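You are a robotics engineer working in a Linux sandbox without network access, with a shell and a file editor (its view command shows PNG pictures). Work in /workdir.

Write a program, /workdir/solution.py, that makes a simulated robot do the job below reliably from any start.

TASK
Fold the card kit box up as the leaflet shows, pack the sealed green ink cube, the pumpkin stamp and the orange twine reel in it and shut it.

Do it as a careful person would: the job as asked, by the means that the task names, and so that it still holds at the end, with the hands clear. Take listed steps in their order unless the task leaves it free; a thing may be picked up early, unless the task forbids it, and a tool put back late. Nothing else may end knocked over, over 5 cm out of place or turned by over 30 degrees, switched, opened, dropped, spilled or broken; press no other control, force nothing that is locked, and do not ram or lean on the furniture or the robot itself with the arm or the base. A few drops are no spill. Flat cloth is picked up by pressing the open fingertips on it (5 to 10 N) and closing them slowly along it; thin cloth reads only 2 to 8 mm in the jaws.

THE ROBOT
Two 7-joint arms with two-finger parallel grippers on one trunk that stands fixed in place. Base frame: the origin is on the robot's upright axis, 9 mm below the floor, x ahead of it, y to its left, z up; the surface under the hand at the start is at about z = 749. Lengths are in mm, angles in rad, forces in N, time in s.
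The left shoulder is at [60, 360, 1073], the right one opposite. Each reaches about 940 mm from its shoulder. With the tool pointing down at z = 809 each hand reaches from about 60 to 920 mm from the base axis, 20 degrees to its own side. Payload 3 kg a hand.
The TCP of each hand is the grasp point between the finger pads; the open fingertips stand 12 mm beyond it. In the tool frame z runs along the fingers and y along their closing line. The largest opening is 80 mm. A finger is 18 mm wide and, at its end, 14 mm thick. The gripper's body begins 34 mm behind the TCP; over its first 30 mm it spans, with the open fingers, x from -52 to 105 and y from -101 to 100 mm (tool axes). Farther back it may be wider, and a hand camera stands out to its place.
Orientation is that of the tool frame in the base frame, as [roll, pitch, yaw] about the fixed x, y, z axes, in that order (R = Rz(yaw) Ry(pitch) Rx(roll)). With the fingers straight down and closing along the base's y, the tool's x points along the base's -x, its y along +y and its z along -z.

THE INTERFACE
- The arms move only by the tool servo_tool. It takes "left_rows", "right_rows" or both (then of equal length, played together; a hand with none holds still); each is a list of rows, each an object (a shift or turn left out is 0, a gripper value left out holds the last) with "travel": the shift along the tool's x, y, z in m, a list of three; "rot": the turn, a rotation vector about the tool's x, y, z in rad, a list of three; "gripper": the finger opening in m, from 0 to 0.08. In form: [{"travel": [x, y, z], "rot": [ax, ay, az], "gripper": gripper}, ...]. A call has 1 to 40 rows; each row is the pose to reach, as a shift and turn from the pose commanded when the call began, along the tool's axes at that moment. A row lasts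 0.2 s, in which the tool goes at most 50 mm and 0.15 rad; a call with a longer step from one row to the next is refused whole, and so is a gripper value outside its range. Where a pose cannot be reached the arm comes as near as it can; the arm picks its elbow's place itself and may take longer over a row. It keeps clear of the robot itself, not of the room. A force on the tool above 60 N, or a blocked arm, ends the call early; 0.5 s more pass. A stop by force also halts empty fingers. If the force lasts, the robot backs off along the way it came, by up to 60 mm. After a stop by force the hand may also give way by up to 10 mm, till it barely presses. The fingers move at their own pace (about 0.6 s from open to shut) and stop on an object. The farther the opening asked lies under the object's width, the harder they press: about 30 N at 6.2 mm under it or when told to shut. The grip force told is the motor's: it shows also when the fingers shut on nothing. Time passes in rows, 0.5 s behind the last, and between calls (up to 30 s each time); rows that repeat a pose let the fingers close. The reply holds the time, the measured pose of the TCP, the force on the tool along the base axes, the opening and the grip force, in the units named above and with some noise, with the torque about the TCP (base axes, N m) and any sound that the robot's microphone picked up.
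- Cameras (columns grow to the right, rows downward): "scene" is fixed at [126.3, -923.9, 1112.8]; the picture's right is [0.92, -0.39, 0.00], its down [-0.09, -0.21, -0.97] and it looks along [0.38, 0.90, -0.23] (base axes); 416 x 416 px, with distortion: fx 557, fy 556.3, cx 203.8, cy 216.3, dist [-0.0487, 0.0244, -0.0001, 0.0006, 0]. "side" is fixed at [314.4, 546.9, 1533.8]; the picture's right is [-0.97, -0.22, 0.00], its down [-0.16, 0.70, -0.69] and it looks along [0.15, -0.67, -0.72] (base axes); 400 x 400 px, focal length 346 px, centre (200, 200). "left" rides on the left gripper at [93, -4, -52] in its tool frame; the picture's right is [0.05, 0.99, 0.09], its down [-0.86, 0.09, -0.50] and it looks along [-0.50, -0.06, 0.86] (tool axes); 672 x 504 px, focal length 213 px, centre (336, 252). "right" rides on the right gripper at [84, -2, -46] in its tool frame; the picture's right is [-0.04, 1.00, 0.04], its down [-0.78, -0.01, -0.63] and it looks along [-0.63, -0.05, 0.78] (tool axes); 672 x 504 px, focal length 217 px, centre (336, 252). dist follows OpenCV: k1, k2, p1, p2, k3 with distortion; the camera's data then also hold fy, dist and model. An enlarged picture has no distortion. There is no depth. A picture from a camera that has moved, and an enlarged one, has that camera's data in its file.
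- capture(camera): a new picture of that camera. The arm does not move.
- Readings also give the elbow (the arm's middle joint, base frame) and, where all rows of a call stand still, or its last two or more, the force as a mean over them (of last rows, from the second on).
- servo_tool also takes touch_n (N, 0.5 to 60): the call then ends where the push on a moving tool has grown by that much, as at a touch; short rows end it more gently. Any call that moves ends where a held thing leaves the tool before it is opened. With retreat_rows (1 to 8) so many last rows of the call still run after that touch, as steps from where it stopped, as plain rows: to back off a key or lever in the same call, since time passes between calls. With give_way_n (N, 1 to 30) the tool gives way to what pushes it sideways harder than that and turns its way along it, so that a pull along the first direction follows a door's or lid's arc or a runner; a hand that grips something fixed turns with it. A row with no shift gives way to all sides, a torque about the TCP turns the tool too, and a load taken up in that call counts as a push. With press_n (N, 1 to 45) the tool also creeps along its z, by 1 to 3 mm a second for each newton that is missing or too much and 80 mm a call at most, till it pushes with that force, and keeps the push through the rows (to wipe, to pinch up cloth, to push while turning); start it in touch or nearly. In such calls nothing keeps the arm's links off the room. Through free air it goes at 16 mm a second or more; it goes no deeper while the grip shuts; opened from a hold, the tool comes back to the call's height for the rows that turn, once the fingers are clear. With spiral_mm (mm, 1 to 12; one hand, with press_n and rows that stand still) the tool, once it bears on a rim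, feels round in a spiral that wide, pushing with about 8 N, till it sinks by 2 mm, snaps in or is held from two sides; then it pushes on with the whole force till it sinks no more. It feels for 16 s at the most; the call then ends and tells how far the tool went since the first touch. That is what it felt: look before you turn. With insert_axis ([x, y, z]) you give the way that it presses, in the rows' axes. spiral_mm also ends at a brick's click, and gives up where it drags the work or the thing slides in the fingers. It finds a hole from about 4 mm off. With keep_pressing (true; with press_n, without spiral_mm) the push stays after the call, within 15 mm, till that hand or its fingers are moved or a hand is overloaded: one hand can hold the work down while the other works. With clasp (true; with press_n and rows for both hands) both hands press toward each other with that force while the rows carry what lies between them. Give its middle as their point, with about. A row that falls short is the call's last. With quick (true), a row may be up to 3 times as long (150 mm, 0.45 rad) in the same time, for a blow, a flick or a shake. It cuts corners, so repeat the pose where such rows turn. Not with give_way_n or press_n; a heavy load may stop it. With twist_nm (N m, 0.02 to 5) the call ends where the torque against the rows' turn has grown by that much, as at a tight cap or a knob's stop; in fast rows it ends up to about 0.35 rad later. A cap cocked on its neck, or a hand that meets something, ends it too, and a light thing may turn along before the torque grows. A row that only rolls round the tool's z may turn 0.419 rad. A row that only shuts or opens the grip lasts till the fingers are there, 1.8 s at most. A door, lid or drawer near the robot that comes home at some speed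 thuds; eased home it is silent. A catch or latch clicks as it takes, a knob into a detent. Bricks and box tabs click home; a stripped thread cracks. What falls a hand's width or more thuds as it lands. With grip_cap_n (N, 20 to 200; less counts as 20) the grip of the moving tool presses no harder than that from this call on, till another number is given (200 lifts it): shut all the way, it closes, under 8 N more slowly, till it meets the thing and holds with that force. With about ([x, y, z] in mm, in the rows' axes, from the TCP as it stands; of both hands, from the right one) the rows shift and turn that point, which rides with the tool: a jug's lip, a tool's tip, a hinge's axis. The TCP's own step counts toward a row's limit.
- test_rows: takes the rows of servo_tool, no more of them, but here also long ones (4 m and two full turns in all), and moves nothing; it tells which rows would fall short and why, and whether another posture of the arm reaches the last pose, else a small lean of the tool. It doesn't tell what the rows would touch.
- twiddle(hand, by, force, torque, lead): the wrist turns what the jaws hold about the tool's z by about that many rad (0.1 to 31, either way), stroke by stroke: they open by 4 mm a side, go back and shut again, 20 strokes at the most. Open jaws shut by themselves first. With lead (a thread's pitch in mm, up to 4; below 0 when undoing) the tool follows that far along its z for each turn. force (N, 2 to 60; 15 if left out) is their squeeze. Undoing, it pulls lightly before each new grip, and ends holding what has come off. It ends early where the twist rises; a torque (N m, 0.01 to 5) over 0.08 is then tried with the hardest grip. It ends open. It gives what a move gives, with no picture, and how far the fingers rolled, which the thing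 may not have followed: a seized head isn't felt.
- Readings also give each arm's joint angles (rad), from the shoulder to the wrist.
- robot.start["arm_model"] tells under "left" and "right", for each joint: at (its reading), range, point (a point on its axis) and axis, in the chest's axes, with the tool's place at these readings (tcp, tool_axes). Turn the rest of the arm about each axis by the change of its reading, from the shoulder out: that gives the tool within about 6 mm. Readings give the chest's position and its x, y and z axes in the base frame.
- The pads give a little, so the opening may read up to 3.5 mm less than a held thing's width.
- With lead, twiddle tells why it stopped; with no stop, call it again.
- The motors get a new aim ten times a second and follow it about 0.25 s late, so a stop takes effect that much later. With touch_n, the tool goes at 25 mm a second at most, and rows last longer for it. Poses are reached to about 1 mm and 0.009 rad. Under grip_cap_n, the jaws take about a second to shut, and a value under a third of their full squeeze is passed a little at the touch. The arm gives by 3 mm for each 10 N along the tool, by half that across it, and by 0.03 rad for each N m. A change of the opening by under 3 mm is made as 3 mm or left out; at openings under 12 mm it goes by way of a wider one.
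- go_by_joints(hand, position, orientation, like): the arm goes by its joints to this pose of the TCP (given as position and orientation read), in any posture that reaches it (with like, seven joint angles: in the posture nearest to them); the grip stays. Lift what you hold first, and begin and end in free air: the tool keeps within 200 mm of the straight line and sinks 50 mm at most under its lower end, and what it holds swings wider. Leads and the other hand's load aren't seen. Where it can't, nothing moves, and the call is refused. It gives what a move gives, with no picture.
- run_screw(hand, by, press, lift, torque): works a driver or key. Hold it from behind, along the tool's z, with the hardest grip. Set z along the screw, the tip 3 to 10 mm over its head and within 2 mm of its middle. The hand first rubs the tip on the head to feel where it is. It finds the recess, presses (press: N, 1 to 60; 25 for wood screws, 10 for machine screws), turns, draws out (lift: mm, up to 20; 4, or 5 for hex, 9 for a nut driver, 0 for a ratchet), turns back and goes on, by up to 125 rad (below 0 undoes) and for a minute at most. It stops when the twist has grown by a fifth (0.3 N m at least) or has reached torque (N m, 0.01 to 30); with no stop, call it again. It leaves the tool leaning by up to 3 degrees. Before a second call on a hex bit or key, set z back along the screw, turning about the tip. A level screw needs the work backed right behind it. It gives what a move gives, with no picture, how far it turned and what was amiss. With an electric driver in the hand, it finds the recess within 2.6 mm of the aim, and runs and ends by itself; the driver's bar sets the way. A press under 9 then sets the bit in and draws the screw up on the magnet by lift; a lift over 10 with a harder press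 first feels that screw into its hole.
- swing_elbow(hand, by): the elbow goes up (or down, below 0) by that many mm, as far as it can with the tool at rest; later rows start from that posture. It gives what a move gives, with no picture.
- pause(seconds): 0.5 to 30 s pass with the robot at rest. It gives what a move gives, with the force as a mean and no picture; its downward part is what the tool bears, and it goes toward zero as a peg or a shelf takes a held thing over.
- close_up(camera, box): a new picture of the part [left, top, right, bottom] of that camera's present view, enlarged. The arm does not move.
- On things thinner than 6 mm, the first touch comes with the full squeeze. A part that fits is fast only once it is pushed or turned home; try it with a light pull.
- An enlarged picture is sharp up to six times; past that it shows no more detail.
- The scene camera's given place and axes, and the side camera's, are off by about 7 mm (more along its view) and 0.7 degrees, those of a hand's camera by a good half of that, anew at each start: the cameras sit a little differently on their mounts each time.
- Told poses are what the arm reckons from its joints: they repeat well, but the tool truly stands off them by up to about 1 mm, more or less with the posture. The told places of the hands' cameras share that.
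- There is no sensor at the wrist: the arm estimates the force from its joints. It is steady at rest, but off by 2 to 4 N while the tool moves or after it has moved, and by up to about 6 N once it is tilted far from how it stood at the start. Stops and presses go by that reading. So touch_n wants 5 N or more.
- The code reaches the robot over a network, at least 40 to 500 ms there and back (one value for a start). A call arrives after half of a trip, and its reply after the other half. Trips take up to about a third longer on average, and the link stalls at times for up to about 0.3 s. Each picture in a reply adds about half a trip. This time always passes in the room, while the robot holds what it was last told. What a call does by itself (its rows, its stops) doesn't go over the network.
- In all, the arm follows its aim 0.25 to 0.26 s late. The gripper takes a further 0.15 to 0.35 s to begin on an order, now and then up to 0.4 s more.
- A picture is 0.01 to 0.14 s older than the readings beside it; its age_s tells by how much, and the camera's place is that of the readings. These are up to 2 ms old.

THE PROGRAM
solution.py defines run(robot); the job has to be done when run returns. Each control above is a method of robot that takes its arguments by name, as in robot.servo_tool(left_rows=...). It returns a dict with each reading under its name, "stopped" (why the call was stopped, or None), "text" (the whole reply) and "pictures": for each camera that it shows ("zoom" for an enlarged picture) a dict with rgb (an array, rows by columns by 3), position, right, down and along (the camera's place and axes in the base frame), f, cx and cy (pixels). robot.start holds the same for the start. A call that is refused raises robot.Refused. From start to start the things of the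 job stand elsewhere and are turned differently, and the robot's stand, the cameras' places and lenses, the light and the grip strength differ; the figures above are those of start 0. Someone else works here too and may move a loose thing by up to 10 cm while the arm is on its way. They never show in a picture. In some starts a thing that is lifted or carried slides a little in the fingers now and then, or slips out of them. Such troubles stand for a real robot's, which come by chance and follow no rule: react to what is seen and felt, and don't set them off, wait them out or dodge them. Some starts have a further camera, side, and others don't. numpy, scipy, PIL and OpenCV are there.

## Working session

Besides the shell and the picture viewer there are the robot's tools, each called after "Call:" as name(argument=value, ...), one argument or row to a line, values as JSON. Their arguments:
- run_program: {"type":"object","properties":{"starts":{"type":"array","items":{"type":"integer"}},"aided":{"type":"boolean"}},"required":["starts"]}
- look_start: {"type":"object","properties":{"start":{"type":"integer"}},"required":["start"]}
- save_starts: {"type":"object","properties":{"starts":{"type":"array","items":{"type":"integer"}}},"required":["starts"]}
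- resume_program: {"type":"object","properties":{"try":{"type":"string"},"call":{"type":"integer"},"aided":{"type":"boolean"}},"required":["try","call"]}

Start 0 reads:
t: 0.0
left_position: [406.3, 57.7, 1092.0]
left_orientation: [3.141, 0.0, 3.142]
left_wrist_force: [0.0, 0.0, 0.0]
left_wrist_torque: [0.0, 0.0, 0.0]
left_finger_gap: 80.0
left_gripper_force: 0.0
left_joint angles: [0.559, -0.283, 0.148, 2.321, 0.047, 1.101, 0.681]
left_elbow: [45.0, 355.0, 1399.0]
right_position: [523.5, -416.0, 1083.4]
right_orientation: [-3.141, 0.0, 3.14]
right_wrist_force: [0.0, 0.0, 0.0]
right_wrist_torque: [0.0, 0.0, 0.0]
right_finger_gap: 80.0
right_gripper_force: 0.0
right_joint angles: [-0.113, -0.25, -0.007, 2.314, -0.002, 1.079, -0.117]
right_elbow: [62.0, -360.9, 1399.9]
chest position: [-0.0, -0.0, 1073.0]
chest axes: [[1.0, 0.0, 0.0], [0.0, 1.0, 0.0], [0.0, 0.0, 1.0]]
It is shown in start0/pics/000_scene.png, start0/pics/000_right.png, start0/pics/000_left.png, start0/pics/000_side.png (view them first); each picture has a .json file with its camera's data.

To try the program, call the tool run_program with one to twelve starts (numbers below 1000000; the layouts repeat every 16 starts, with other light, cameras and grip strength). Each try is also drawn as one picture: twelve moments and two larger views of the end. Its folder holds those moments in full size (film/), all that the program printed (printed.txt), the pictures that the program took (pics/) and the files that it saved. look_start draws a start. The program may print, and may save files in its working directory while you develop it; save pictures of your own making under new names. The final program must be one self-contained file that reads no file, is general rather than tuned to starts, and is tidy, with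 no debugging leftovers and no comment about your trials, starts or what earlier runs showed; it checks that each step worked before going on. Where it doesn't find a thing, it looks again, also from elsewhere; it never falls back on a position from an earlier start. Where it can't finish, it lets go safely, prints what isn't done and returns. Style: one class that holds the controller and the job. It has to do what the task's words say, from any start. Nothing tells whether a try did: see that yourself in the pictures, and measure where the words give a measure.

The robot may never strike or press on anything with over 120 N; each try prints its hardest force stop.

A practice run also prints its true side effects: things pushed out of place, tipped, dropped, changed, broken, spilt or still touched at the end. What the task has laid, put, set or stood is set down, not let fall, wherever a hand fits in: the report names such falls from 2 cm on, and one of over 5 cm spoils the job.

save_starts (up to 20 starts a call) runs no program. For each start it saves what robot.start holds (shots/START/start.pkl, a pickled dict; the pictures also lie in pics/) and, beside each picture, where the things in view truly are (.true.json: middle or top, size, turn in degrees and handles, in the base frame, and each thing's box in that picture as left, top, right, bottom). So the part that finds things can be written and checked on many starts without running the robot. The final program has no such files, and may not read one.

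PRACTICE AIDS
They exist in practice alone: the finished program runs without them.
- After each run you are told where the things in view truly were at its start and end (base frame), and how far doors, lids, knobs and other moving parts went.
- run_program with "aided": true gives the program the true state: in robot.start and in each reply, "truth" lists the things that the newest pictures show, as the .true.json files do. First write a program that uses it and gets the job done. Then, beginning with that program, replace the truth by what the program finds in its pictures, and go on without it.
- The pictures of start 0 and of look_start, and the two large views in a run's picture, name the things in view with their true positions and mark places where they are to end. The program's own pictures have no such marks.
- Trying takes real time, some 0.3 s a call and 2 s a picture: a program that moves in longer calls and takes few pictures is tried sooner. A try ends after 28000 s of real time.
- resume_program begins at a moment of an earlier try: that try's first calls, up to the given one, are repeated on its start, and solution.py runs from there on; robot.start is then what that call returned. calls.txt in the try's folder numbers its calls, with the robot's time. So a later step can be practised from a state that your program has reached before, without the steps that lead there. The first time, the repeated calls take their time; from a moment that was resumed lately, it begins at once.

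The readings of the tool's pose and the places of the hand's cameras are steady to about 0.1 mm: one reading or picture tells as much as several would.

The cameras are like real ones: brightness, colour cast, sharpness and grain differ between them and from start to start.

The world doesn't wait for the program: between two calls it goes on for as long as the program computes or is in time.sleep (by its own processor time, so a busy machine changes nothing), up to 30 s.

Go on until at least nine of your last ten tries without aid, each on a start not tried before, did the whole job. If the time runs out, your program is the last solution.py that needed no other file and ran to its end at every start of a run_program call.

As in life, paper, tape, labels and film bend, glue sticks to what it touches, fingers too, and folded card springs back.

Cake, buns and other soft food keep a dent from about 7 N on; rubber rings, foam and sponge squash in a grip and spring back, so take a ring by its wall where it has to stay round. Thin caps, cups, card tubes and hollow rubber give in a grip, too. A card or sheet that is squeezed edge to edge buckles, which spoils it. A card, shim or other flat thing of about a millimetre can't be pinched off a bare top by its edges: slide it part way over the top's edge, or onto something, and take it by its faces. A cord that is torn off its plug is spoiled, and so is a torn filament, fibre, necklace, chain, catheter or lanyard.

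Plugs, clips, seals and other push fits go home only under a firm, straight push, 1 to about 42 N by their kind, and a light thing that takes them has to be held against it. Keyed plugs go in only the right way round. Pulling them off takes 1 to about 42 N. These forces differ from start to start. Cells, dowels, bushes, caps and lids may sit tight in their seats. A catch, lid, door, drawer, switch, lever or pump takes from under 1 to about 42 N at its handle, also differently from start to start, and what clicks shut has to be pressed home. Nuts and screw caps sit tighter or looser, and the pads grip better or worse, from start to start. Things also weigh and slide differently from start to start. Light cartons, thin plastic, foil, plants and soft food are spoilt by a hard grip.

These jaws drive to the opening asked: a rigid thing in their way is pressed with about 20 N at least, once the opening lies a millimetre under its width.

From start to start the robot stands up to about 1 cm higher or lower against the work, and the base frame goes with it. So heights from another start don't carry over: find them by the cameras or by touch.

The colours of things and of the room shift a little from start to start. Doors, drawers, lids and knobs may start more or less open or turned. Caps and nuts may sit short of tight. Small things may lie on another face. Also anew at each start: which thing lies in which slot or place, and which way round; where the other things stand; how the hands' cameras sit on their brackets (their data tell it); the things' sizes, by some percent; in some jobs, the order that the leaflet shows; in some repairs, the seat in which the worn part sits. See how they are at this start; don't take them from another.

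```bash
cd /workdir; ls -laR . | head -50; cat start0/pics/*.json; nproc; free -g
```

```text
.:
total 16
drwxr-xr-x  4 agent agent 4096 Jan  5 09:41 .
drwxr-xr-x 22 root  root  4096 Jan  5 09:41 ..
drwxr-xr-x  2 agent agent 4096 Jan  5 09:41 pics
drwxr-xr-x  3 agent agent 4096 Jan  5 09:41 start0

./pics:
total 8
drwxr-xr-x 2 agent agent 4096 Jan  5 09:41 .
drwxr-xr-x 4 agent agent 4096 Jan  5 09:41 ..

./start0:
total 12
drwxr-xr-x 3 agent agent 4096 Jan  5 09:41 .
drwxr-xr-x 4 agent agent 4096 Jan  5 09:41 ..
drwxr-xr-x 2 agent agent 4096 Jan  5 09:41 pics

./start0/pics:
total 1472
drwxr-xr-x 2 agent agent   4096 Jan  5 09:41 .
drwxr-xr-x 3 agent agent   4096 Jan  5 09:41 ..
-rw-r--r-- 1 agent agent    196 Jan  1  1970 000_left.json
-rw-r--r-- 1 agent agent 434764 Jan  1  1970 000_left.png
-rw-r--r-- 1 agent agent    197 Jan  1  1970 000_right.json
-rw-r--r-- 1 agent agent 498062 Jan  1  1970 000_right.png
-rw-r--r-- 1 agent agent    276 Jan  1  1970 000_scene.json
-rw-r--r-- 1 agent agent 284042 Jan  1  1970 000_scene.png
-rw-r--r-- 1 agent agent    195 Jan  1  1970 000_side.json
-rw-r--r-- 1 agent agent 254880 Jan  1  1970 000_side.png
{"position": [313.7, 54.2, 1143.6], "right": [-0.0461, 0.9946, -0.0937], "down": [0.8628, 0.0869, 0.4981], "along": [0.5034, -0.0579, -0.862], "f": 213.4, "cx": 336.0, "cy": 252.0, "age_s": 0.028}{"position": [440.3, -417.5, 1130.4], "right": [0.042, 0.9984, -0.037], "down": [0.7774, -0.0093, 0.6289], "along": [0.6276, -0.0552, -0.7766], "f": 217.4, "cx": 336.0, "cy": 252.0, "age_s": 0.037}{"position": [126.3, -923.9, 1112.8], "right": [0.9206, -0.3906, 0.0], "down": [-0.0907, -0.2138, -0.9727], "along": [0.3799, 0.8954, -0.2323], "f": 557.0, "cx": 203.8, "cy": 216.3, "fy": 556.3, "dist": [-0.0487, 0.0244, -0.0001, 0.0006, 0], "model":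 "radial", "age_s": 0.093}{"position": [314.4, 546.9, 1533.8], "right": [-0.9747, -0.2237, 0.0], "down": [-0.1616, 0.704, -0.6916], "along": [0.1547, -0.674, -0.7223], "f": 345.5, "cx": 200.0, "cy": 200.0, "age_s": 0.074}2
               total        used        free      shared  buff/cache   available
Mem:               3           0           3           0           0           3
Swap:              0           0           0
```

View /workdir/start0/pics/000_scene.png

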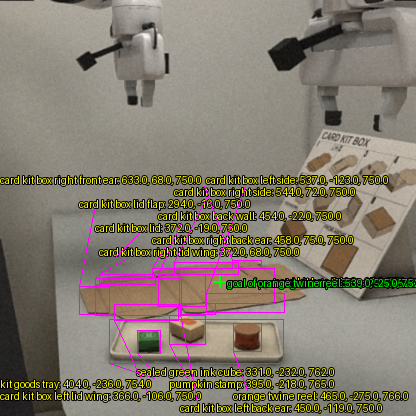

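View /workdir/start0/pics/000_right.png

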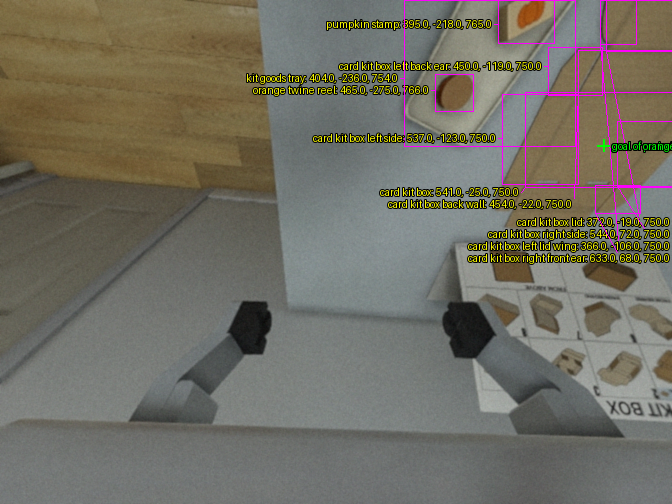

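View /workdir/start0/pics/000_left.png

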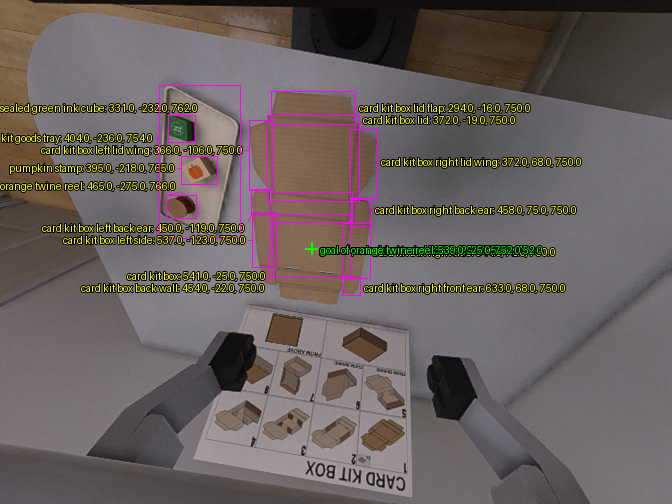

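View /workdir/start0/pics/000_side.png

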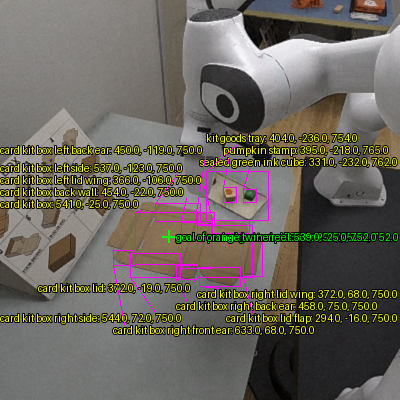

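Call:
save_starts(
  starts=[0,1,2,3,4,5,6,7,8,9,10,11,12,13,14,15],
)

```text
shots/0: start.pkl, pics/000_scene.true.json, pics/000_right.true.json, pics/000_left.true.json, pics/000_side.true.json
shots/1: start.pkl, pics/000_scene.true.json, pics/000_right.true.json, pics/000_left.true.json, pics/000_side.true.json
shots/2: start.pkl, pics/000_scene.true.json, pics/000_right.true.json, pics/000_left.true.json, pics/000_side.true.json
shots/3: start.pkl, pics/000_scene.true.json, pics/000_right.true.json, pics/000_left.true.json, pics/000_side.true.json
shots/4: start.pkl, pics/000_scene.true.json, pics/000_right.true.json, pics/000_left.true.json, pics/000_side.true.json
shots/5: start.pkl, pics/000_scene.true.json, pics/000_right.true.json, pics/000_left.true.json, pics/000_side.true.json
shots/6: start.pkl, pics/000_scene.true.json, pics/000_right.true.json, pics/000_left.true.json, pics/000_side.true.json
shots/7: start.pkl, pics/000_scene.true.json, pics/000_right.true.json, pics/000_left.true.json, pics/000_side.true.json
shots/8: start.pkl, pics/000_scene.true.json, pics/000_right.true.json, pics/000_left.true.json, pics/000_side.true.json
shots/9: start.pkl, pics/000_scene.true.json, pics/000_right.true.json, pics/000_left.true.json, pics/000_side.true.json
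shots/10: start.pkl, pics/000_scene.true.json, pics/000_right.true.json, pics/000_left.true.json, pics/000_side.true.json
shots/11: start.pkl, pics/000_scene.true.json, pics/000_right.true.json, pics/000_left.true.json, pics/000_side.true.json
shots/12: start.pkl, pics/000_scene.true.json, pics/000_right.true.json, pics/000_left.true.json, pics/000_side.true.json
shots/13: start.pkl, pics/000_scene.true.json, pics/000_right.true.json, pics/000_left.true.json, pics/000_side.true.json
shots/14: start.pkl, pics/000_scene.true.json, pics/000_right.true.json, pics/000_left.true.json, pics/000_side.true.json
shots/15: start.pkl, pics/000_scene.true.json, pics/000_right.true.json, pics/000_left.true.json, pics/000_side.true.json
```

```bash
cd /workdir; ls -R shots | head -40; cat shots/0/pics/*left*.true.json; python3 -c "
import pickle
d=pickle.load(open('shots/0/start.pkl','rb'))
for k,v in d.items():
    if k!='pictures': print(k,v)
    else: print({c:{a:(b if a!='rgb' else b.shape) for a,b in p.items()} for c,p in v.items()})
"; python3 -V; pip list 2>/dev/null
```

```text
shots:
0
1
10
11
12
13
14
15
2
3
4
5
6
7
8
9

shots/0:
pics
start.pkl

shots/0/pics:
000_left.json
000_left.png
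000_left.true.json
000_right.json
000_right.png
000_right.true.json
000_scene.json
000_scene.png
000_scene.true.json
000_side.json
000_side.png
000_side.true.json

shots/1:
pics
start.pkl

{"time_s": 0.0, "things": [{"name": "card kit box", "centre": [541.0, -25.0, 750.0], "size": [153.0, 133.0, 3.0], "yaw": 88.0, "tilt": 0, "foot_top_z": [749.0, 752.0], "box": [272, 214, 350, 277]}, {"name": "sealed green ink cube", "centre": [331.0, -232.0, 762.0], "size": [30.0, 30.0, 20.0], "yaw": -106.0, "tilt": 0, "foot_top_z": [753.0, 772.0], "box": [168, 115, 195, 142]}, {"name": "card kit box inside", "top": [539.0, -25.0, 752.0], "size": [126.0, 96.0], "yaw": 88.0}, {"name": "pumpkin stamp", "centre": [395.0, -218.0, 765.0], "size": [44.0, 32.0, 24.0], "yaw": 114.0, "tilt": 0, "foot_top_z": [753.0, 777.0], "box": [181, 156, 217, 184]}, {"name": "orange twine reel", "centre": [465.0, -275.0, 766.0], "size": [38.0, 38.0, 26.0], "yaw": -67.0, "tilt": 0, "foot_top_z": [753.0, 779.0], "box": [166, 195, 196, 218]}, {"name": "card kit box right lid wing", "centre": [372.0, 68.0, 750.0], "handles": [[364.0, 78.0, 750.0]], "moves": "turns", "axis": [1.0, -0.04, 0.0], "pivot": [374.0, 53.0, 750.0], "now": 0.0, "shut_open": [90.0, 0.0], "box": [350, 129, 377, 198]}, {"name": "card kit box right back ear", "centre": [458.0, 75.0, 750.0], "handles": [[441.0, 71.0, 750.0]], "moves": "turns", "axis": [0.04, 1.0, 0.0], "pivot": [481.0, 75.0, 750.0], "now": 0.0, "shut_open": [90.0, 0.0], "box": [351, 199, 371, 226]}, {"name": "card kit box lid", "centre": [372.0, -19.0, 750.0], "moves": "turns", "axis": [0.04, 1.0, 0.0], "pivot": [433.0, -21.0, 750.0], "now": -0.0, "shut_open": [90.0, 0.0], "box": [267, 115, 359, 201]}, {"name": "card kit box back wall", "centre": [454.0, -22.0, 750.0], "moves":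 "turns", "axis": [0.04, 1.0, 0.0], "pivot": [474.0, -23.0, 750.0], "now": -0.0, "shut_open": [90.0, 0.0], "box": [271, 192, 352, 222]}, {"name": "card kit box lid flap", "centre": [294.0, -16.0, 750.0], "handles": [[285.0, -16.0, 750.0]], "moves": "turns", "axis": [0.04, 1.0, 0.0], "pivot": [310.0, -17.0, 750.0], "now": 0.0, "shut_open": [90.0, 0.0], "box": [271, 91, 355, 124]}, {"name": "card kit box right side", "centre": [544.0, 72.0, 750.0], "moves": "turns", "axis": [1.0, -0.04, 0.0], "pivot": [544.0, 51.0, 750.0], "now": 0.0, "shut_open": [90.0, 0.0], "box": [343, 223, 370, 278]}, {"name": "card kit box left lid wing", "centre": [366.0, -106.0, 750.0], "handles": [[356.0, -115.0, 750.0]], "moves": "turns", "axis": [-1.0, 0.04, 0.0], "pivot": [369.0, -91.0, 750.0], "now": 0.0, "shut_open": [90.0, 0.0], "box": [249, 120, 273, 190]}, {"name": "card kit box left back ear", "centre": [450.0, -119.0, 750.0], "handles": [[434.0, -110.0, 750.0]], "moves": "turns", "axis": [0.04, 1.0, 0.0], "pivot": [474.0, -121.0, 750.0], "now": 0.0, "shut_open": [90.0, 0.0], "box": [251, 189, 271, 215]}, {"name": "kit goods tray", "centre": [404.0, -236.0, 754.0], "size": [118.0, 241.0, 11.0], "yaw": 66.0, "tilt": 0, "foot_top_z": [749.0, 759.0], "box": [159, 85, 240, 238]}, {"name": "card kit box left side", "centre": [537.0, -123.0, 750.0], "moves": "turns", "axis": [-1.0, 0.04, 0.0], "pivot": [538.0, -102.0, 750.0], "now": 0.0, "shut_open": [90.0, 0.0], "box": [252, 212, 276, 267]}, {"name": "card kit box right front ear", "centre": [633.0, 68.0, 750.0], "handles": [[653.0, 63.0, 750.0]], "moves": "turns", "axis": [-0.04, -1.0, 0.0], "pivot": [608.0, 70.0, 750.0], "now": -0.0, "shut_open": [90.0, 0.0], "box": [342, 276, 360, 295]}]}stopped None
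text t: 0.0
left_position: [406.3, 57.7, 1092.0]
left_orientation: [3.141, 0.0, 3.142]
left_wrist_force: [0.0, 0.0, 0.0]
left_wrist_torque: [0.0, 0.0, 0.0]
left_finger_gap: 80.0
left_gripper_force: 0.0
left_joint angles: [0.559, -0.283, 0.148, 2.321, 0.047, 1.101, 0.681]
left_elbow: [45.0, 355.0, 1399.0]
right_position: [523.5, -416.0, 1083.4]
right_orientation: [-3.141, 0.0, 3.14]
right_wrist_force: [0.0, 0.0, 0.0]
right_wrist_torque: [0.0, 0.0, 0.0]
right_finger_gap: 80.0
right_gripper_force: 0.0
right_joint angles: [-0.113, -0.25, -0.007, 2.314, -0.002, 1.079, -0.117]
right_elbow: [62.0, -360.9, 1399.9]
chest position: [-0.0, -0.0, 1073.0]
chest axes: [[1.0, 0.0, 0.0], [0.0, 1.0, 0.0], [0.0, 0.0, 1.0]]
t 0.0
left_position [406.3, 57.7, 1092.0]
left_orientation [3.141, 0.0, 3.142]
left_wrist_force [0.0, 0.0, 0.0]
left_wrist_torque [0.0, 0.0, 0.0]
left_finger_gap 80.0
left_gripper_force 0.0
left_joint angles [0.559, -0.283, 0.148, 2.321, 0.047, 1.101, 0.681]
left_elbow [45.0, 355.0, 1399.0]
right_position [523.5, -416.0, 1083.4]
right_orientation [-3.141, 0.0, 3.14]
right_wrist_force [0.0, 0.0, 0.0]
right_wrist_torque [0.0, 0.0, 0.0]
right_finger_gap 80.0
right_gripper_force 0.0
right_joint angles [-0.113, -0.25, -0.007, 2.314, -0.002, 1.079, -0.117]
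right_elbow [62.0, -360.9, 1399.9]
chest position [-0.0, -0.0, 1073.0]
chest axes [[1.0, 0.0, 0.0], [0.0, 1.0, 0.0], [0.0, 0.0, 1.0]]
{'scene': {'position': array([ 126.3, -923.9, 1112.8]), 'right': array([ 0.9206, -0.3906,  0.    ]), 'down': array([-0.0907, -0.2138, -0.9727]), 'along': array([ 0.3799,  0.8954, -0.2323]), 'f': 557.0, 'cx': 203.8, 'cy': 216.3, 'fy': 556.3, 'dist': array([-0.0487,  0.0244, -0.0001,  0.0006,  0.    ]), 'model': 'radial', 'age_s': 0.093, 'rgb': (416, 416, 3)}, 'right': {'position': array([ 440.3, -417.5, 1130.4]), 'right': array([ 0.042 ,  0.9984, -0.037 ]), 'down': array([ 0.7774, -0.0093,  0.6289]), 'along': array([ 0.6276, -0.0552, -0.7766]), 'f': 217.4, 'cx': 336.0, 'cy': 252.0, 'age_s': 0.037, 'rgb': (504, 672, 3)}, 'left': {'position': array([ 313.7,   54.2, 1143.6]), 'right': array([-0.0461,  0.9946, -0.0937]), 'down': array([0.8628, 0.0869, 0.4981]), 'along': array([ 0.5034, -0.0579, -0.862 ]), 'f': 213.4, 'cx': 336.0, 'cy': 252.0, 'age_s': 0.028, 'rgb': (504, 672, 3)}, 'side': {'position': array([ 314.4,  546.9, 1533.8]), 'right': array([-0.9747, -0.2237,  0.    ]), 'down': array([-0.1616,  0.704 , -0.6916]), 'along': array([ 0.1547, -0.674 , -0.7223]), 'f': 345.5, 'cx': 200.0, 'cy': 200.0, 'age_s': 0.074, 'rgb': (400, 400, 3)}}
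arm_model {'left': {'at': [0.55885, -0.28292, 0.14783, 2.32094, 0.04625, 1.10113, 0.68033], 'range': [[-2.86234, 2.86234], [-1.72788, 1.72788], [-2.86234, 2.86234], [0.10472, 3.03687], [-2.86234, 2.86234], [-0.57596, 3.12414], [-3.64774, 2.07694]], 'point': [[60.0, 360.0, 0.0], [60.0, 360.0, 0.0], [-14.8, 406.8, 303.4], [45.2, 354.9, 326.2], [338.1, 113.2, 225.8], [338.1, 113.2, 225.8], [406.5, 57.9, 118.8]], 'axis': [[0.0, 0.0, -1.0], [0.5302, 0.8478, 0.0], [0.2366, -0.148, -0.9603], [0.6443, 0.7636, 0.0411], [-0.6933, 0.5606, 0.4527], [0.6287, 0.7776, -0.0001], [0.0002, 0.0, 1.0]], 'slides': [False, False, False, False, False, False, False], 'tcp': [406.5, 57.9, 18.8], 'tool_axes': [[-1.0, -0.0004, 0.0002], [-0.0004, 1.0, 0.0], [-0.0002, 0.0, -1.0]]}, 'right': {'at': [-0.1131, -0.24976, -0.00663, 2.31378, -0.00209, 1.07826, -0.11746], 'range': [[-2.86234, 2.86234], [-1.72788, 1.72788], [-2.86234, 2.86234], [0.10472, 3.03687], [-2.86234, 2.86234], [-0.57596, 3.12414], [-3.64774, 2.07694]], 'point': [[60.0, -360.0, 0.0], [60.0, -360.0, 0.0], [-17.6, -351.2, 306.2], [61.7, -360.8, 326.6], [436.4, -405.6, 217.4], [436.4, -405.6, 217.4], [523.7, -416.0, 110.4]], 'axis': [[0.0, 0.0, 1.0], [0.1128, 0.9936, 0.0], [-0.2456, 0.0279, 0.969], [0.1192, 0.9929, 0.0017], [0.8746, -0.1042, -0.4735], [0.1182, 0.993, -0.0002], [-0.0007, -0.0001, -1.0]], 'slides': [False, False, False, False, False, False, False], 'tcp': [523.6, -416.0, 10.4], 'tool_axes': [[-1.0, 0.001, 0.0007], [0.001, 1.0, -0.0001], [-0.0007, -0.0001, -1.0]]}}
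Python 3.13.15
```

```bash
cd /workdir; python3 -c "
import numpy, scipy, cv2, PIL; print(numpy.__version__, scipy.__version__, cv2.__version__, PIL.__version__)
try:
  import matplotlib; print('mpl')
except Exception as e: print(e)
"
mkdir -p tmp
cat > tmp/sum.py <<'E'
import json,glob,pickle,numpy as np,cv2
ims=[]
for s in range(16):
    T={}
    for f in glob.glob(f'shots/{s}/pics/*.true.json'):
        for t in json.load(open(f))['things']: T[t['name']]=t
    d=pickle.load(open(f'shots/{s}/start.pkl','rb'))
    print(s,d['left_position'],d['right_position'],d['chest position'])
    for k,t in T.items():
        if 'moves' not in t or s==0: print('   ',{a:b for a,b in t.items() if a!='box'})
    ims.append(d['pictures']['left']['rgb'])
for j in range(4):
    m=np.vstack([np.hstack(ims[j*4+i*2:j*4+i*2+2]) for i in range(2)])
    cv2.imwrite(f'tmp/m{j}.png',m[:,:,::-1])
E
python3 tmp/sum.py
```

```text
2.3.5 1.16.1 4.12.0 12.3.0
No module named 'matplotlib'
0 [406.3, 57.7, 1092.0] [523.5, -416.0, 1083.4] [-0.0, -0.0, 1073.0]
    {'name': 'card kit box', 'centre': [541.0, -25.0, 750.0], 'size': [153.0, 133.0, 3.0], 'yaw': 88.0, 'tilt': 0, 'foot_top_z': [749.0, 752.0]}
    {'name': 'sealed green ink cube', 'centre': [331.0, -232.0, 762.0], 'size': [30.0, 30.0, 20.0], 'yaw': -106.0, 'tilt': 0, 'foot_top_z': [753.0, 772.0]}
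    {'name': 'card kit box inside', 'top': [539.0, -25.0, 752.0], 'size': [126.0, 96.0], 'yaw': 88.0}
    {'name': 'pumpkin stamp', 'centre': [395.0, -218.0, 765.0], 'size': [44.0, 32.0, 24.0], 'yaw': 114.0, 'tilt': 0, 'foot_top_z': [753.0, 777.0]}
    {'name': 'orange twine reel', 'centre': [465.0, -275.0, 766.0], 'size': [38.0, 38.0, 26.0], 'yaw': -67.0, 'tilt': 0, 'foot_top_z': [753.0, 779.0]}
    {'name': 'card kit box right lid wing', 'centre': [372.0, 68.0, 750.0], 'handles': [[364.0, 78.0, 750.0]], 'moves': 'turns', 'axis': [1.0, -0.04, 0.0], 'pivot': [374.0, 53.0, 750.0], 'now': 0.0, 'shut_open': [90.0, 0.0]}
    {'name': 'card kit box right back ear', 'centre': [458.0, 75.0, 750.0], 'handles': [[441.0, 71.0, 750.0]], 'moves': 'turns', 'axis': [0.04, 1.0, 0.0], 'pivot': [481.0, 75.0, 750.0], 'now': 0.0, 'shut_open': [90.0, 0.0]}
    {'name': 'card kit box lid', 'centre': [372.0, -19.0, 750.0], 'moves': 'turns', 'axis': [0.04, 1.0, 0.0], 'pivot': [433.0, -21.0, 750.0], 'now': -0.0, 'shut_open': [90.0, 0.0]}
    {'name': 'card kit box back wall', 'centre': [454.0, -22.0, 750.0], 'moves': 'turns', 'axis': [0.04, 1.0, 0.0], 'pivot': [474.0, -23.0, 750.0], 'now': -0.0, 'shut_open': [90.0, 0.0]}
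    {'name': 'card kit box lid flap', 'centre': [294.0, -16.0, 750.0], 'handles': [[285.0, -16.0, 750.0]], 'moves': 'turns', 'axis': [0.04, 1.0, 0.0], 'pivot': [310.0, -17.0, 750.0], 'now': 0.0, 'shut_open': [90.0, 0.0]}
    {'name': 'card kit box right side', 'centre': [544.0, 72.0, 750.0], 'moves': 'turns', 'axis': [1.0, -0.04, 0.0], 'pivot': [544.0, 51.0, 750.0], 'now': 0.0, 'shut_open': [90.0, 0.0]}
    {'name': 'card kit box left lid wing', 'centre': [366.0, -106.0, 750.0], 'handles': [[356.0, -115.0, 750.0]], 'moves': 'turns', 'axis': [-1.0, 0.04, 0.0], 'pivot': [369.0, -91.0, 750.0], 'now': 0.0, 'shut_open': [90.0, 0.0]}
    {'name': 'card kit box left back ear', 'centre': [450.0, -119.0, 750.0], 'handles': [[434.0, -110.0, 750.0]], 'moves': 'turns', 'axis': [0.04, 1.0, 0.0], 'pivot': [474.0, -121.0, 750.0], 'now': 0.0, 'shut_open': [90.0, 0.0]}
    {'name': 'kit goods tray', 'centre': [404.0, -236.0, 754.0], 'size': [118.0, 241.0, 11.0], 'yaw': 66.0, 'tilt': 0, 'foot_top_z': [749.0, 759.0]}
    {'name': 'card kit box left side', 'centre': [537.0, -123.0, 750.0], 'moves': 'turns', 'axis': [-1.0, 0.04, 0.0], 'pivot': [538.0, -102.0, 750.0], 'now': 0.0, 'shut_open': [90.0, 0.0]}
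    {'name': 'card kit box right front ear', 'centre': [633.0, 68.0, 750.0], 'handles': [[653.0, 63.0, 750.0]], 'moves': 'turns', 'axis': [-0.04, -1.0, 0.0], 'pivot': [608.0, 70.0, 750.0], 'now': -0.0, 'shut_open': [90.0, 0.0]}
1 [576.7, 208.4, 1058.2] [620.7, -260.8, 1015.9] [0.1, 0.1, 1072.8]
    {'name': 'card kit box', 'centre': [438.0, 200.0, 737.0], 'size': [153.0, 133.0, 3.0], 'yaw': 0.0, 'tilt': 0, 'foot_top_z': [735.0, 738.0]}
    {'name': 'sealed green ink cube', 'centre': [403.0, -104.0, 750.0], 'size': [34.0, 34.0, 22.0], 'yaw': -125.0, 'tilt': 0, 'foot_top_z': [739.0, 761.0]}
    {'name': 'card kit box inside', 'top': [438.0, 202.0, 738.0], 'size': [126.0, 96.0], 'yaw': 0.0}
    {'name': 'pumpkin stamp', 'centre': [492.0, -105.0, 751.0], 'size': [44.0, 32.0, 24.0], 'yaw': 155.0, 'tilt': 0, 'foot_top_z': [739.0, 763.0]}
    {'name': 'orange twine reel', 'centre': [568.0, -84.0, 752.0], 'size': [38.0, 38.0, 25.0], 'yaw': -177.0, 'tilt': 0, 'foot_top_z': [739.0, 764.0]}
    {'name': 'kit box leaflet', 'centre': [839.0, 225.0, 868.0], 'size': [420.0, 193.0, 265.0], 'yaw': -72.0, 'tilt': 0, 'foot_top_z': [735.0, 1001.0]}
    {'name': 'kit goods tray', 'centre': [489.0, -88.0, 741.0], 'size': [114.0, 238.0, 11.0], 'yaw': -98.0, 'tilt': 0, 'foot_top_z': [735.0, 746.0]}
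2 [538.6, 222.8, 1022.2] [637.0, -194.3, 1033.9] [0.2, -0.0, 1073.0]
    {'name': 'card kit box', 'centre': [653.0, 196.0, 743.0], 'size': [153.0, 133.0, 3.0], 'yaw': 97.0, 'tilt': 0, 'foot_top_z': [741.0, 744.0]}
    {'name': 'sealed green ink cube', 'centre': [655.0, -103.0, 756.0], 'size': [33.0, 33.0, 21.0], 'yaw': 58.0, 'tilt': 0, 'foot_top_z': [745.0, 766.0]}
    {'name': 'card kit box inside', 'top': [651.0, 196.0, 744.0], 'size': [126.0, 96.0], 'yaw': 97.0}
    {'name': 'pumpkin stamp', 'centre': [566.0, -136.0, 757.0], 'size': [44.0, 32.0, 24.0], 'yaw': -66.0, 'tilt': 0, 'foot_top_z': [745.0, 769.0]}
    {'name': 'orange twine reel', 'centre': [509.0, -126.0, 758.0], 'size': [35.0, 35.0, 26.0], 'yaw': -23.0, 'tilt': 0, 'foot_top_z': [745.0, 771.0]}
    {'name': 'kit goods tray', 'centre': [588.0, -133.0, 747.0], 'size': [113.0, 243.0, 12.0], 'yaw': -81.0, 'tilt': 0, 'foot_top_z': [741.0, 753.0]}
3 [505.9, 207.0, 1013.2] [582.3, -315.8, 1037.0] [0.2, 0.0, 1073.0]
    {'name': 'card kit box', 'centre': [573.0, 139.0, 733.0], 'size': [153.0, 133.0, 3.0], 'yaw': 60.0, 'tilt': 0, 'foot_top_z': [731.0, 734.0]}
    {'name': 'sealed green ink cube', 'centre': [562.0, -179.0, 745.0], 'size': [32.0, 32.0, 20.0], 'yaw': -72.0, 'tilt': 0, 'foot_top_z': [735.0, 755.0]}
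    {'name': 'card kit box inside', 'top': [572.0, 140.0, 734.0], 'size': [126.0, 96.0], 'yaw': 60.0}
    {'name': 'pumpkin stamp', 'centre': [481.0, -129.0, 747.0], 'size': [44.0, 32.0, 24.0], 'yaw': -140.0, 'tilt': 0, 'foot_top_z': [735.0, 759.0]}
    {'name': 'orange twine reel', 'centre': [384.0, -132.0, 748.0], 'size': [38.0, 38.0, 25.0], 'yaw': 42.0, 'tilt': 0, 'foot_top_z': [735.0, 760.0]}
4 [585.8, 156.3, 1067.0] [490.7, -239.9, 1069.7] [-0.0, -0.1, 1073.1]
    {'name': 'card kit box', 'centre': [537.0, 111.0, 732.0], 'size': [153.0, 133.0, 3.0], 'yaw': 101.0, 'tilt': 0, 'foot_top_z': [730.0, 733.0]}
    {'name': 'sealed green ink cube', 'centre': [485.0, -103.0, 746.0], 'size': [33.0, 33.0, 23.0], 'yaw': -83.0, 'tilt': 0, 'foot_top_z': [734.0, 757.0]}
    {'name': 'card kit box inside', 'top': [535.0, 110.0, 733.0], 'size': [126.0, 96.0], 'yaw': 101.0}
    {'name': 'pumpkin stamp', 'centre': [493.0, -178.0, 746.0], 'size': [44.0, 32.0, 24.0], 'yaw': -174.0, 'tilt': 0, 'foot_top_z': [734.0, 758.0]}
    {'name': 'orange twine reel', 'centre': [526.0, -267.0, 747.0], 'size': [41.0, 41.0, 25.0], 'yaw': -63.0, 'tilt': 0, 'foot_top_z': [734.0, 759.0]}
    {'name': 'kit goods tray', 'centre': [502.0, -188.0, 736.0], 'size': [117.0, 234.0, 11.0], 'yaw': 13.0, 'tilt': 0, 'foot_top_z': [730.0, 741.0]}
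5 [611.5, 325.6, 1084.5] [630.9, -238.8, 1080.6] [0.0, -0.0, 1073.0]
    {'name': 'card kit box', 'centre': [417.0, 222.0, 749.0], 'size': [153.0, 133.0, 3.0], 'yaw': -45.0, 'tilt': 0, 'foot_top_z': [748.0, 751.0]}
    {'name': 'sealed green ink cube', 'centre': [459.0, -82.0, 762.0], 'size': [32.0, 32.0, 20.0], 'yaw': 81.0, 'tilt': 0, 'foot_top_z': [752.0, 772.0]}
    {'name': 'card kit box inside', 'top': [418.0, 223.0, 751.0], 'size': [126.0, 96.0], 'yaw': -45.0}
    {'name': 'pumpkin stamp', 'centre': [539.0, -85.0, 764.0], 'size': [44.0, 32.0, 24.0], 'yaw': -140.0, 'tilt': 0, 'foot_top_z': [752.0, 776.0]}
    {'name': 'orange twine reel', 'centre': [580.0, -126.0, 766.0], 'size': [36.0, 36.0, 28.0], 'yaw': 133.0, 'tilt': 0, 'foot_top_z': [752.0, 780.0]}
    {'name': 'kit goods tray', 'centre': [525.0, -100.0, 753.0], 'size': [113.0, 243.0, 11.0], 'yaw': 53.0, 'tilt': 0, 'foot_top_z': [748.0, 759.0]}
    {'name': 'kit box leaflet', 'centre': [894.0, 146.0, 881.0], 'size': [420.0, 193.0, 265.0], 'yaw': -101.0, 'tilt': 0, 'foot_top_z': [748.0, 1013.0]}
6 [508.9, 186.6, 1043.3] [486.9, -239.2, 1033.8] [-0.1, -0.1, 1072.9]
    {'name': 'card kit box', 'centre': [590.0, 144.0, 737.0], 'size': [153.0, 133.0, 3.0], 'yaw': 73.0, 'tilt': 0, 'foot_top_z': [735.0, 738.0]}
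    {'name': 'sealed green ink cube', 'centre': [547.0, -152.0, 749.0], 'size': [32.0, 32.0, 21.0], 'yaw': 78.0, 'tilt': 0, 'foot_top_z': [739.0, 760.0]}
    {'name': 'card kit box inside', 'top': [589.0, 144.0, 738.0], 'size': [126.0, 96.0], 'yaw': 73.0}
    {'name': 'pumpkin stamp', 'centre': [629.0, -154.0, 751.0], 'size': [44.0, 32.0, 24.0], 'yaw': 32.0, 'tilt': 0, 'foot_top_z': [739.0, 763.0]}
    {'name': 'orange twine reel', 'centre': [705.0, -152.0, 752.0], 'size': [37.0, 37.0, 25.0], 'yaw': 168.0, 'tilt': 0, 'foot_top_z': [739.0, 764.0]}
    {'name': 'kit goods tray', 'centre': [638.0, -133.0, 740.0], 'size': [117.0, 251.0, 10.0], 'yaw': 85.0, 'tilt': 0, 'foot_top_z': [735.0, 746.0]}
7 [557.5, 253.2, 1035.5] [518.0, -223.8, 1000.4] [0.1, -0.0, 1073.0]
    {'name': 'card kit box', 'centre': [606.0, 121.0, 734.0], 'size': [153.0, 133.0, 3.0], 'yaw': 53.0, 'tilt': 0, 'foot_top_z': [732.0, 735.0]}
    {'name': 'sealed green ink cube', 'centre': [575.0, -110.0, 748.0], 'size': [34.0, 34.0, 22.0], 'yaw': -85.0, 'tilt': 0, 'foot_top_z': [737.0, 759.0]}
    {'name': 'card kit box inside', 'top': [604.0, 122.0, 735.0], 'size': [126.0, 96.0], 'yaw': 53.0}
    {'name': 'pumpkin stamp', 'centre': [515.0, -134.0, 749.0], 'size': [44.0, 32.0, 24.0], 'yaw': -27.0, 'tilt': 0, 'foot_top_z': [737.0, 761.0]}
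    {'name': 'orange twine reel', 'centre': [437.0, -148.0, 750.0], 'size': [39.0, 39.0, 27.0], 'yaw': 137.0, 'tilt': 0, 'foot_top_z': [737.0, 764.0]}
    {'name': 'kit goods tray', 'centre': [528.0, -145.0, 738.0], 'size': [106.0, 231.0, 12.0], 'yaw': -72.0, 'tilt': 0, 'foot_top_z': [732.0, 744.0]}
8 [498.6, 272.3, 1000.5] [657.1, -200.6, 1036.2] [0.0, 0.1, 1073.0]
    {'name': 'card kit box', 'centre': [489.0, 222.0, 734.0], 'size': [153.0, 133.0, 3.0], 'yaw': 147.0, 'tilt': 0, 'foot_top_z': [732.0, 735.0]}
    {'name': 'sealed green ink cube', 'centre': [346.0, -113.0, 748.0], 'size': [34.0, 34.0, 23.0], 'yaw': 110.0, 'tilt': 0, 'foot_top_z': [737.0, 759.0]}
    {'name': 'card kit box inside', 'top': [488.0, 221.0, 735.0], 'size': [126.0, 96.0], 'yaw': 147.0}
    {'name': 'pumpkin stamp', 'centre': [431.0, -99.0, 749.0], 'size': [44.0, 32.0, 24.0], 'yaw': 163.0, 'tilt': 0, 'foot_top_z': [737.0, 761.0]}
    {'name': 'orange twine reel', 'centre': [527.0, -75.0, 750.0], 'size': [38.0, 38.0, 27.0], 'yaw': 121.0, 'tilt': 0, 'foot_top_z': [737.0, 763.0]}
9 [521.5, 237.8, 1071.2] [545.7, -268.6, 1018.9] [-0.2, -0.1, 1073.1]
    {'name': 'card kit box', 'centre': [621.0, 130.0, 736.0], 'size': [153.0, 133.0, 3.0], 'yaw': -90.0, 'tilt': 0, 'foot_top_z': [734.0, 737.0]}
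    {'name': 'sealed green ink cube', 'centre': [604.0, -118.0, 748.0], 'size': [31.0, 31.0, 20.0], 'yaw': -161.0, 'tilt': 0, 'foot_top_z': [738.0, 758.0]}
    {'name': 'card kit box inside', 'top': [623.0, 130.0, 737.0], 'size': [126.0, 96.0], 'yaw': -90.0}
    {'name': 'pumpkin stamp', 'centre': [670.0, -144.0, 750.0], 'size': [44.0, 32.0, 24.0], 'yaw': 156.0, 'tilt': 0, 'foot_top_z': [738.0, 762.0]}
    {'name': 'orange twine reel', 'centre': [737.0, -171.0, 751.0], 'size': [37.0, 37.0, 25.0], 'yaw': -106.0, 'tilt': 0, 'foot_top_z': [738.0, 764.0]}
    {'name': 'kit goods tray', 'centre': [661.0, -153.0, 740.0], 'size': [106.0, 227.0, 12.0], 'yaw': 73.0, 'tilt': 0, 'foot_top_z': [734.0, 746.0]}
10 [541.4, 298.1, 1079.6] [617.7, -136.8, 1012.4] [0.2, -0.1, 1073.0]
    {'name': 'card kit box', 'centre': [600.0, 180.0, 747.0], 'size': [153.0, 133.0, 3.0], 'yaw': 26.0, 'tilt': 0, 'foot_top_z': [746.0, 749.0]}
    {'name': 'sealed green ink cube', 'centre': [521.0, -90.0, 762.0], 'size': [32.0, 32.0, 23.0], 'yaw': 108.0, 'tilt': 0, 'foot_top_z': [750.0, 773.0]}
    {'name': 'card kit box inside', 'top': [600.0, 182.0, 749.0], 'size': [126.0, 96.0], 'yaw': 26.0}
    {'name': 'pumpkin stamp', 'centre': [598.0, -62.0, 762.0], 'size': [44.0, 32.0, 24.0], 'yaw': -78.0, 'tilt': 0, 'foot_top_z': [750.0, 774.0]}
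    {'name': 'orange twine reel', 'centre': [657.0, -84.0, 763.0], 'size': [35.0, 35.0, 26.0], 'yaw': -161.0, 'tilt': 0, 'foot_top_z': [750.0, 776.0]}
    {'name': 'kit goods tray', 'centre': [608.0, -76.0, 752.0], 'size': [112.0, 242.0, 12.0], 'yaw': 88.0, 'tilt': 0, 'foot_top_z': [746.0, 758.0]}
11 [378.7, 381.8, 1016.2] [687.3, -104.6, 1084.3] [0.0, 0.1, 1073.1]
    {'name': 'card kit box', 'centre': [459.0, 304.0, 747.0], 'size': [153.0, 133.0, 3.0], 'yaw': 37.0, 'tilt': 0, 'foot_top_z': [745.0, 748.0]}
    {'name': 'sealed green ink cube', 'centre': [571.0, -87.0, 759.0], 'size': [33.0, 33.0, 20.0], 'yaw': -88.0, 'tilt': 0, 'foot_top_z': [749.0, 769.0]}
    {'name': 'card kit box inside', 'top': [458.0, 305.0, 748.0], 'size': [126.0, 96.0], 'yaw': 37.0}
    {'name': 'pumpkin stamp', 'centre': [568.0, 7.0, 761.0], 'size': [44.0, 32.0, 24.0], 'yaw': 43.0, 'tilt': 0, 'foot_top_z': [749.0, 773.0]}
    {'name': 'orange twine reel', 'centre': [512.0, 78.0, 761.0], 'size': [38.0, 38.0, 24.0], 'yaw': 34.0, 'tilt': 0, 'foot_top_z': [749.0, 774.0]}
12 [618.4, 223.7, 1058.4] [592.6, -337.9, 1063.2] [0.0, 0.2, 1072.8]
    {'name': 'card kit box', 'centre': [564.0, 126.0, 745.0], 'size': [153.0, 133.0, 3.0], 'yaw': -39.0, 'tilt': 0, 'foot_top_z': [744.0, 747.0]}
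    {'name': 'sealed green ink cube', 'centre': [609.0, -121.0, 758.0], 'size': [34.0, 34.0, 21.0], 'yaw': 119.0, 'tilt': 0, 'foot_top_z': [748.0, 768.0]}
    {'name': 'card kit box inside', 'top': [565.0, 127.0, 747.0], 'size': [126.0, 96.0], 'yaw': -39.0}
    {'name': 'pumpkin stamp', 'centre': [561.0, -209.0, 760.0], 'size': [44.0, 32.0, 24.0], 'yaw': 137.0, 'tilt': 0, 'foot_top_z': [748.0, 772.0]}
    {'name': 'orange twine reel', 'centre': [514.0, -264.0, 760.0], 'size': [40.0, 40.0, 25.0], 'yaw': -36.0, 'tilt': 0, 'foot_top_z': [748.0, 772.0]}
    {'name': 'kit goods tray', 'centre': [567.0, -196.0, 749.0], 'size': [118.0, 245.0, 11.0], 'yaw': -24.0, 'tilt': 0, 'foot_top_z': [744.0, 754.0]}
13 [575.6, 135.3, 1012.0] [578.9, -306.0, 1031.1] [0.1, 0.1, 1073.1]
    {'name': 'card kit box', 'centre': [575.0, 30.0, 737.0], 'size': [153.0, 133.0, 3.0], 'yaw': -63.0, 'tilt': 0, 'foot_top_z': [736.0, 739.0]}
    {'name': 'sealed green ink cube', 'centre': [702.0, -214.0, 750.0], 'size': [30.0, 30.0, 20.0], 'yaw': -37.0, 'tilt': 0, 'foot_top_z': [740.0, 760.0]}
    {'name': 'card kit box inside', 'top': [577.0, 31.0, 739.0], 'size': [126.0, 96.0], 'yaw': -63.0}
    {'name': 'pumpkin stamp', 'centre': [661.0, -258.0, 752.0], 'size': [44.0, 32.0, 24.0], 'yaw': -4.0, 'tilt': 0, 'foot_top_z': [740.0, 764.0]}
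    {'name': 'orange twine reel', 'centre': [586.0, -296.0, 752.0], 'size': [36.0, 36.0, 25.0], 'yaw': -136.0, 'tilt': 0, 'foot_top_z': [740.0, 764.0]}
    {'name': 'kit goods tray', 'centre': [658.0, -267.0, 741.0], 'size': [118.0, 230.0, 11.0], 'yaw': -54.0, 'tilt': 0, 'foot_top_z': [736.0, 747.0]}
14 [581.5, 377.0, 993.8] [531.8, -152.3, 1073.0] [0.1, -0.0, 1072.8]
    {'name': 'card kit box', 'centre': [498.0, 215.0, 743.0], 'size': [153.0, 133.0, 3.0], 'yaw': -70.0, 'tilt': 0, 'foot_top_z': [741.0, 744.0]}
    {'name': 'sealed green ink cube', 'centre': [488.0, -161.0, 756.0], 'size': [31.0, 31.0, 22.0], 'yaw': -31.0, 'tilt': 0, 'foot_top_z': [746.0, 767.0]}
    {'name': 'card kit box inside', 'top': [499.0, 216.0, 744.0], 'size': [126.0, 96.0], 'yaw': -70.0}
    {'name': 'pumpkin stamp', 'centre': [438.0, -97.0, 758.0], 'size': [44.0, 32.0, 24.0], 'yaw': -159.0, 'tilt': 0, 'foot_top_z': [746.0, 770.0]}
    {'name': 'orange twine reel', 'centre': [410.0, -28.0, 759.0], 'size': [35.0, 35.0, 26.0], 'yaw': -68.0, 'tilt': 0, 'foot_top_z': [746.0, 772.0]}
    {'name': 'kit goods tray', 'centre': [447.0, -108.0, 747.0], 'size': [115.0, 252.0, 12.0], 'yaw': -146.0, 'tilt': 0, 'foot_top_z': [741.0, 753.0]}
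15 [532.9, 235.6, 1008.4] [537.5, -161.2, 1024.7] [-0.1, 0.0, 1073.0]
    {'name': 'card kit box', 'centre': [494.0, 189.0, 747.0], 'size': [153.0, 133.0, 3.0], 'yaw': -109.0, 'tilt': 0, 'foot_top_z': [746.0, 749.0]}
    {'name': 'sealed green ink cube', 'centre': [606.0, -89.0, 760.0], 'size': [33.0, 33.0, 20.0], 'yaw': -26.0, 'tilt': 0, 'foot_top_z': [750.0, 770.0]}
    {'name': 'card kit box inside', 'top': [495.0, 188.0, 749.0], 'size': [126.0, 96.0], 'yaw': -109.0}
    {'name': 'pumpkin stamp', 'centre': [545.0, -108.0, 762.0], 'size': [44.0, 32.0, 24.0], 'yaw': 109.0, 'tilt': 0, 'foot_top_z': [750.0, 774.0]}
    {'name': 'orange twine reel', 'centre': [487.0, -179.0, 763.0], 'size': [38.0, 38.0, 26.0], 'yaw': 60.0, 'tilt': 0, 'foot_top_z': [750.0, 776.0]}
    {'name': 'kit goods tray', 'centre': [559.0, -119.0, 752.0], 'size': [106.0, 250.0, 12.0], 'yaw': -51.0, 'tilt': 0, 'foot_top_z': [746.0, 757.0]}
```

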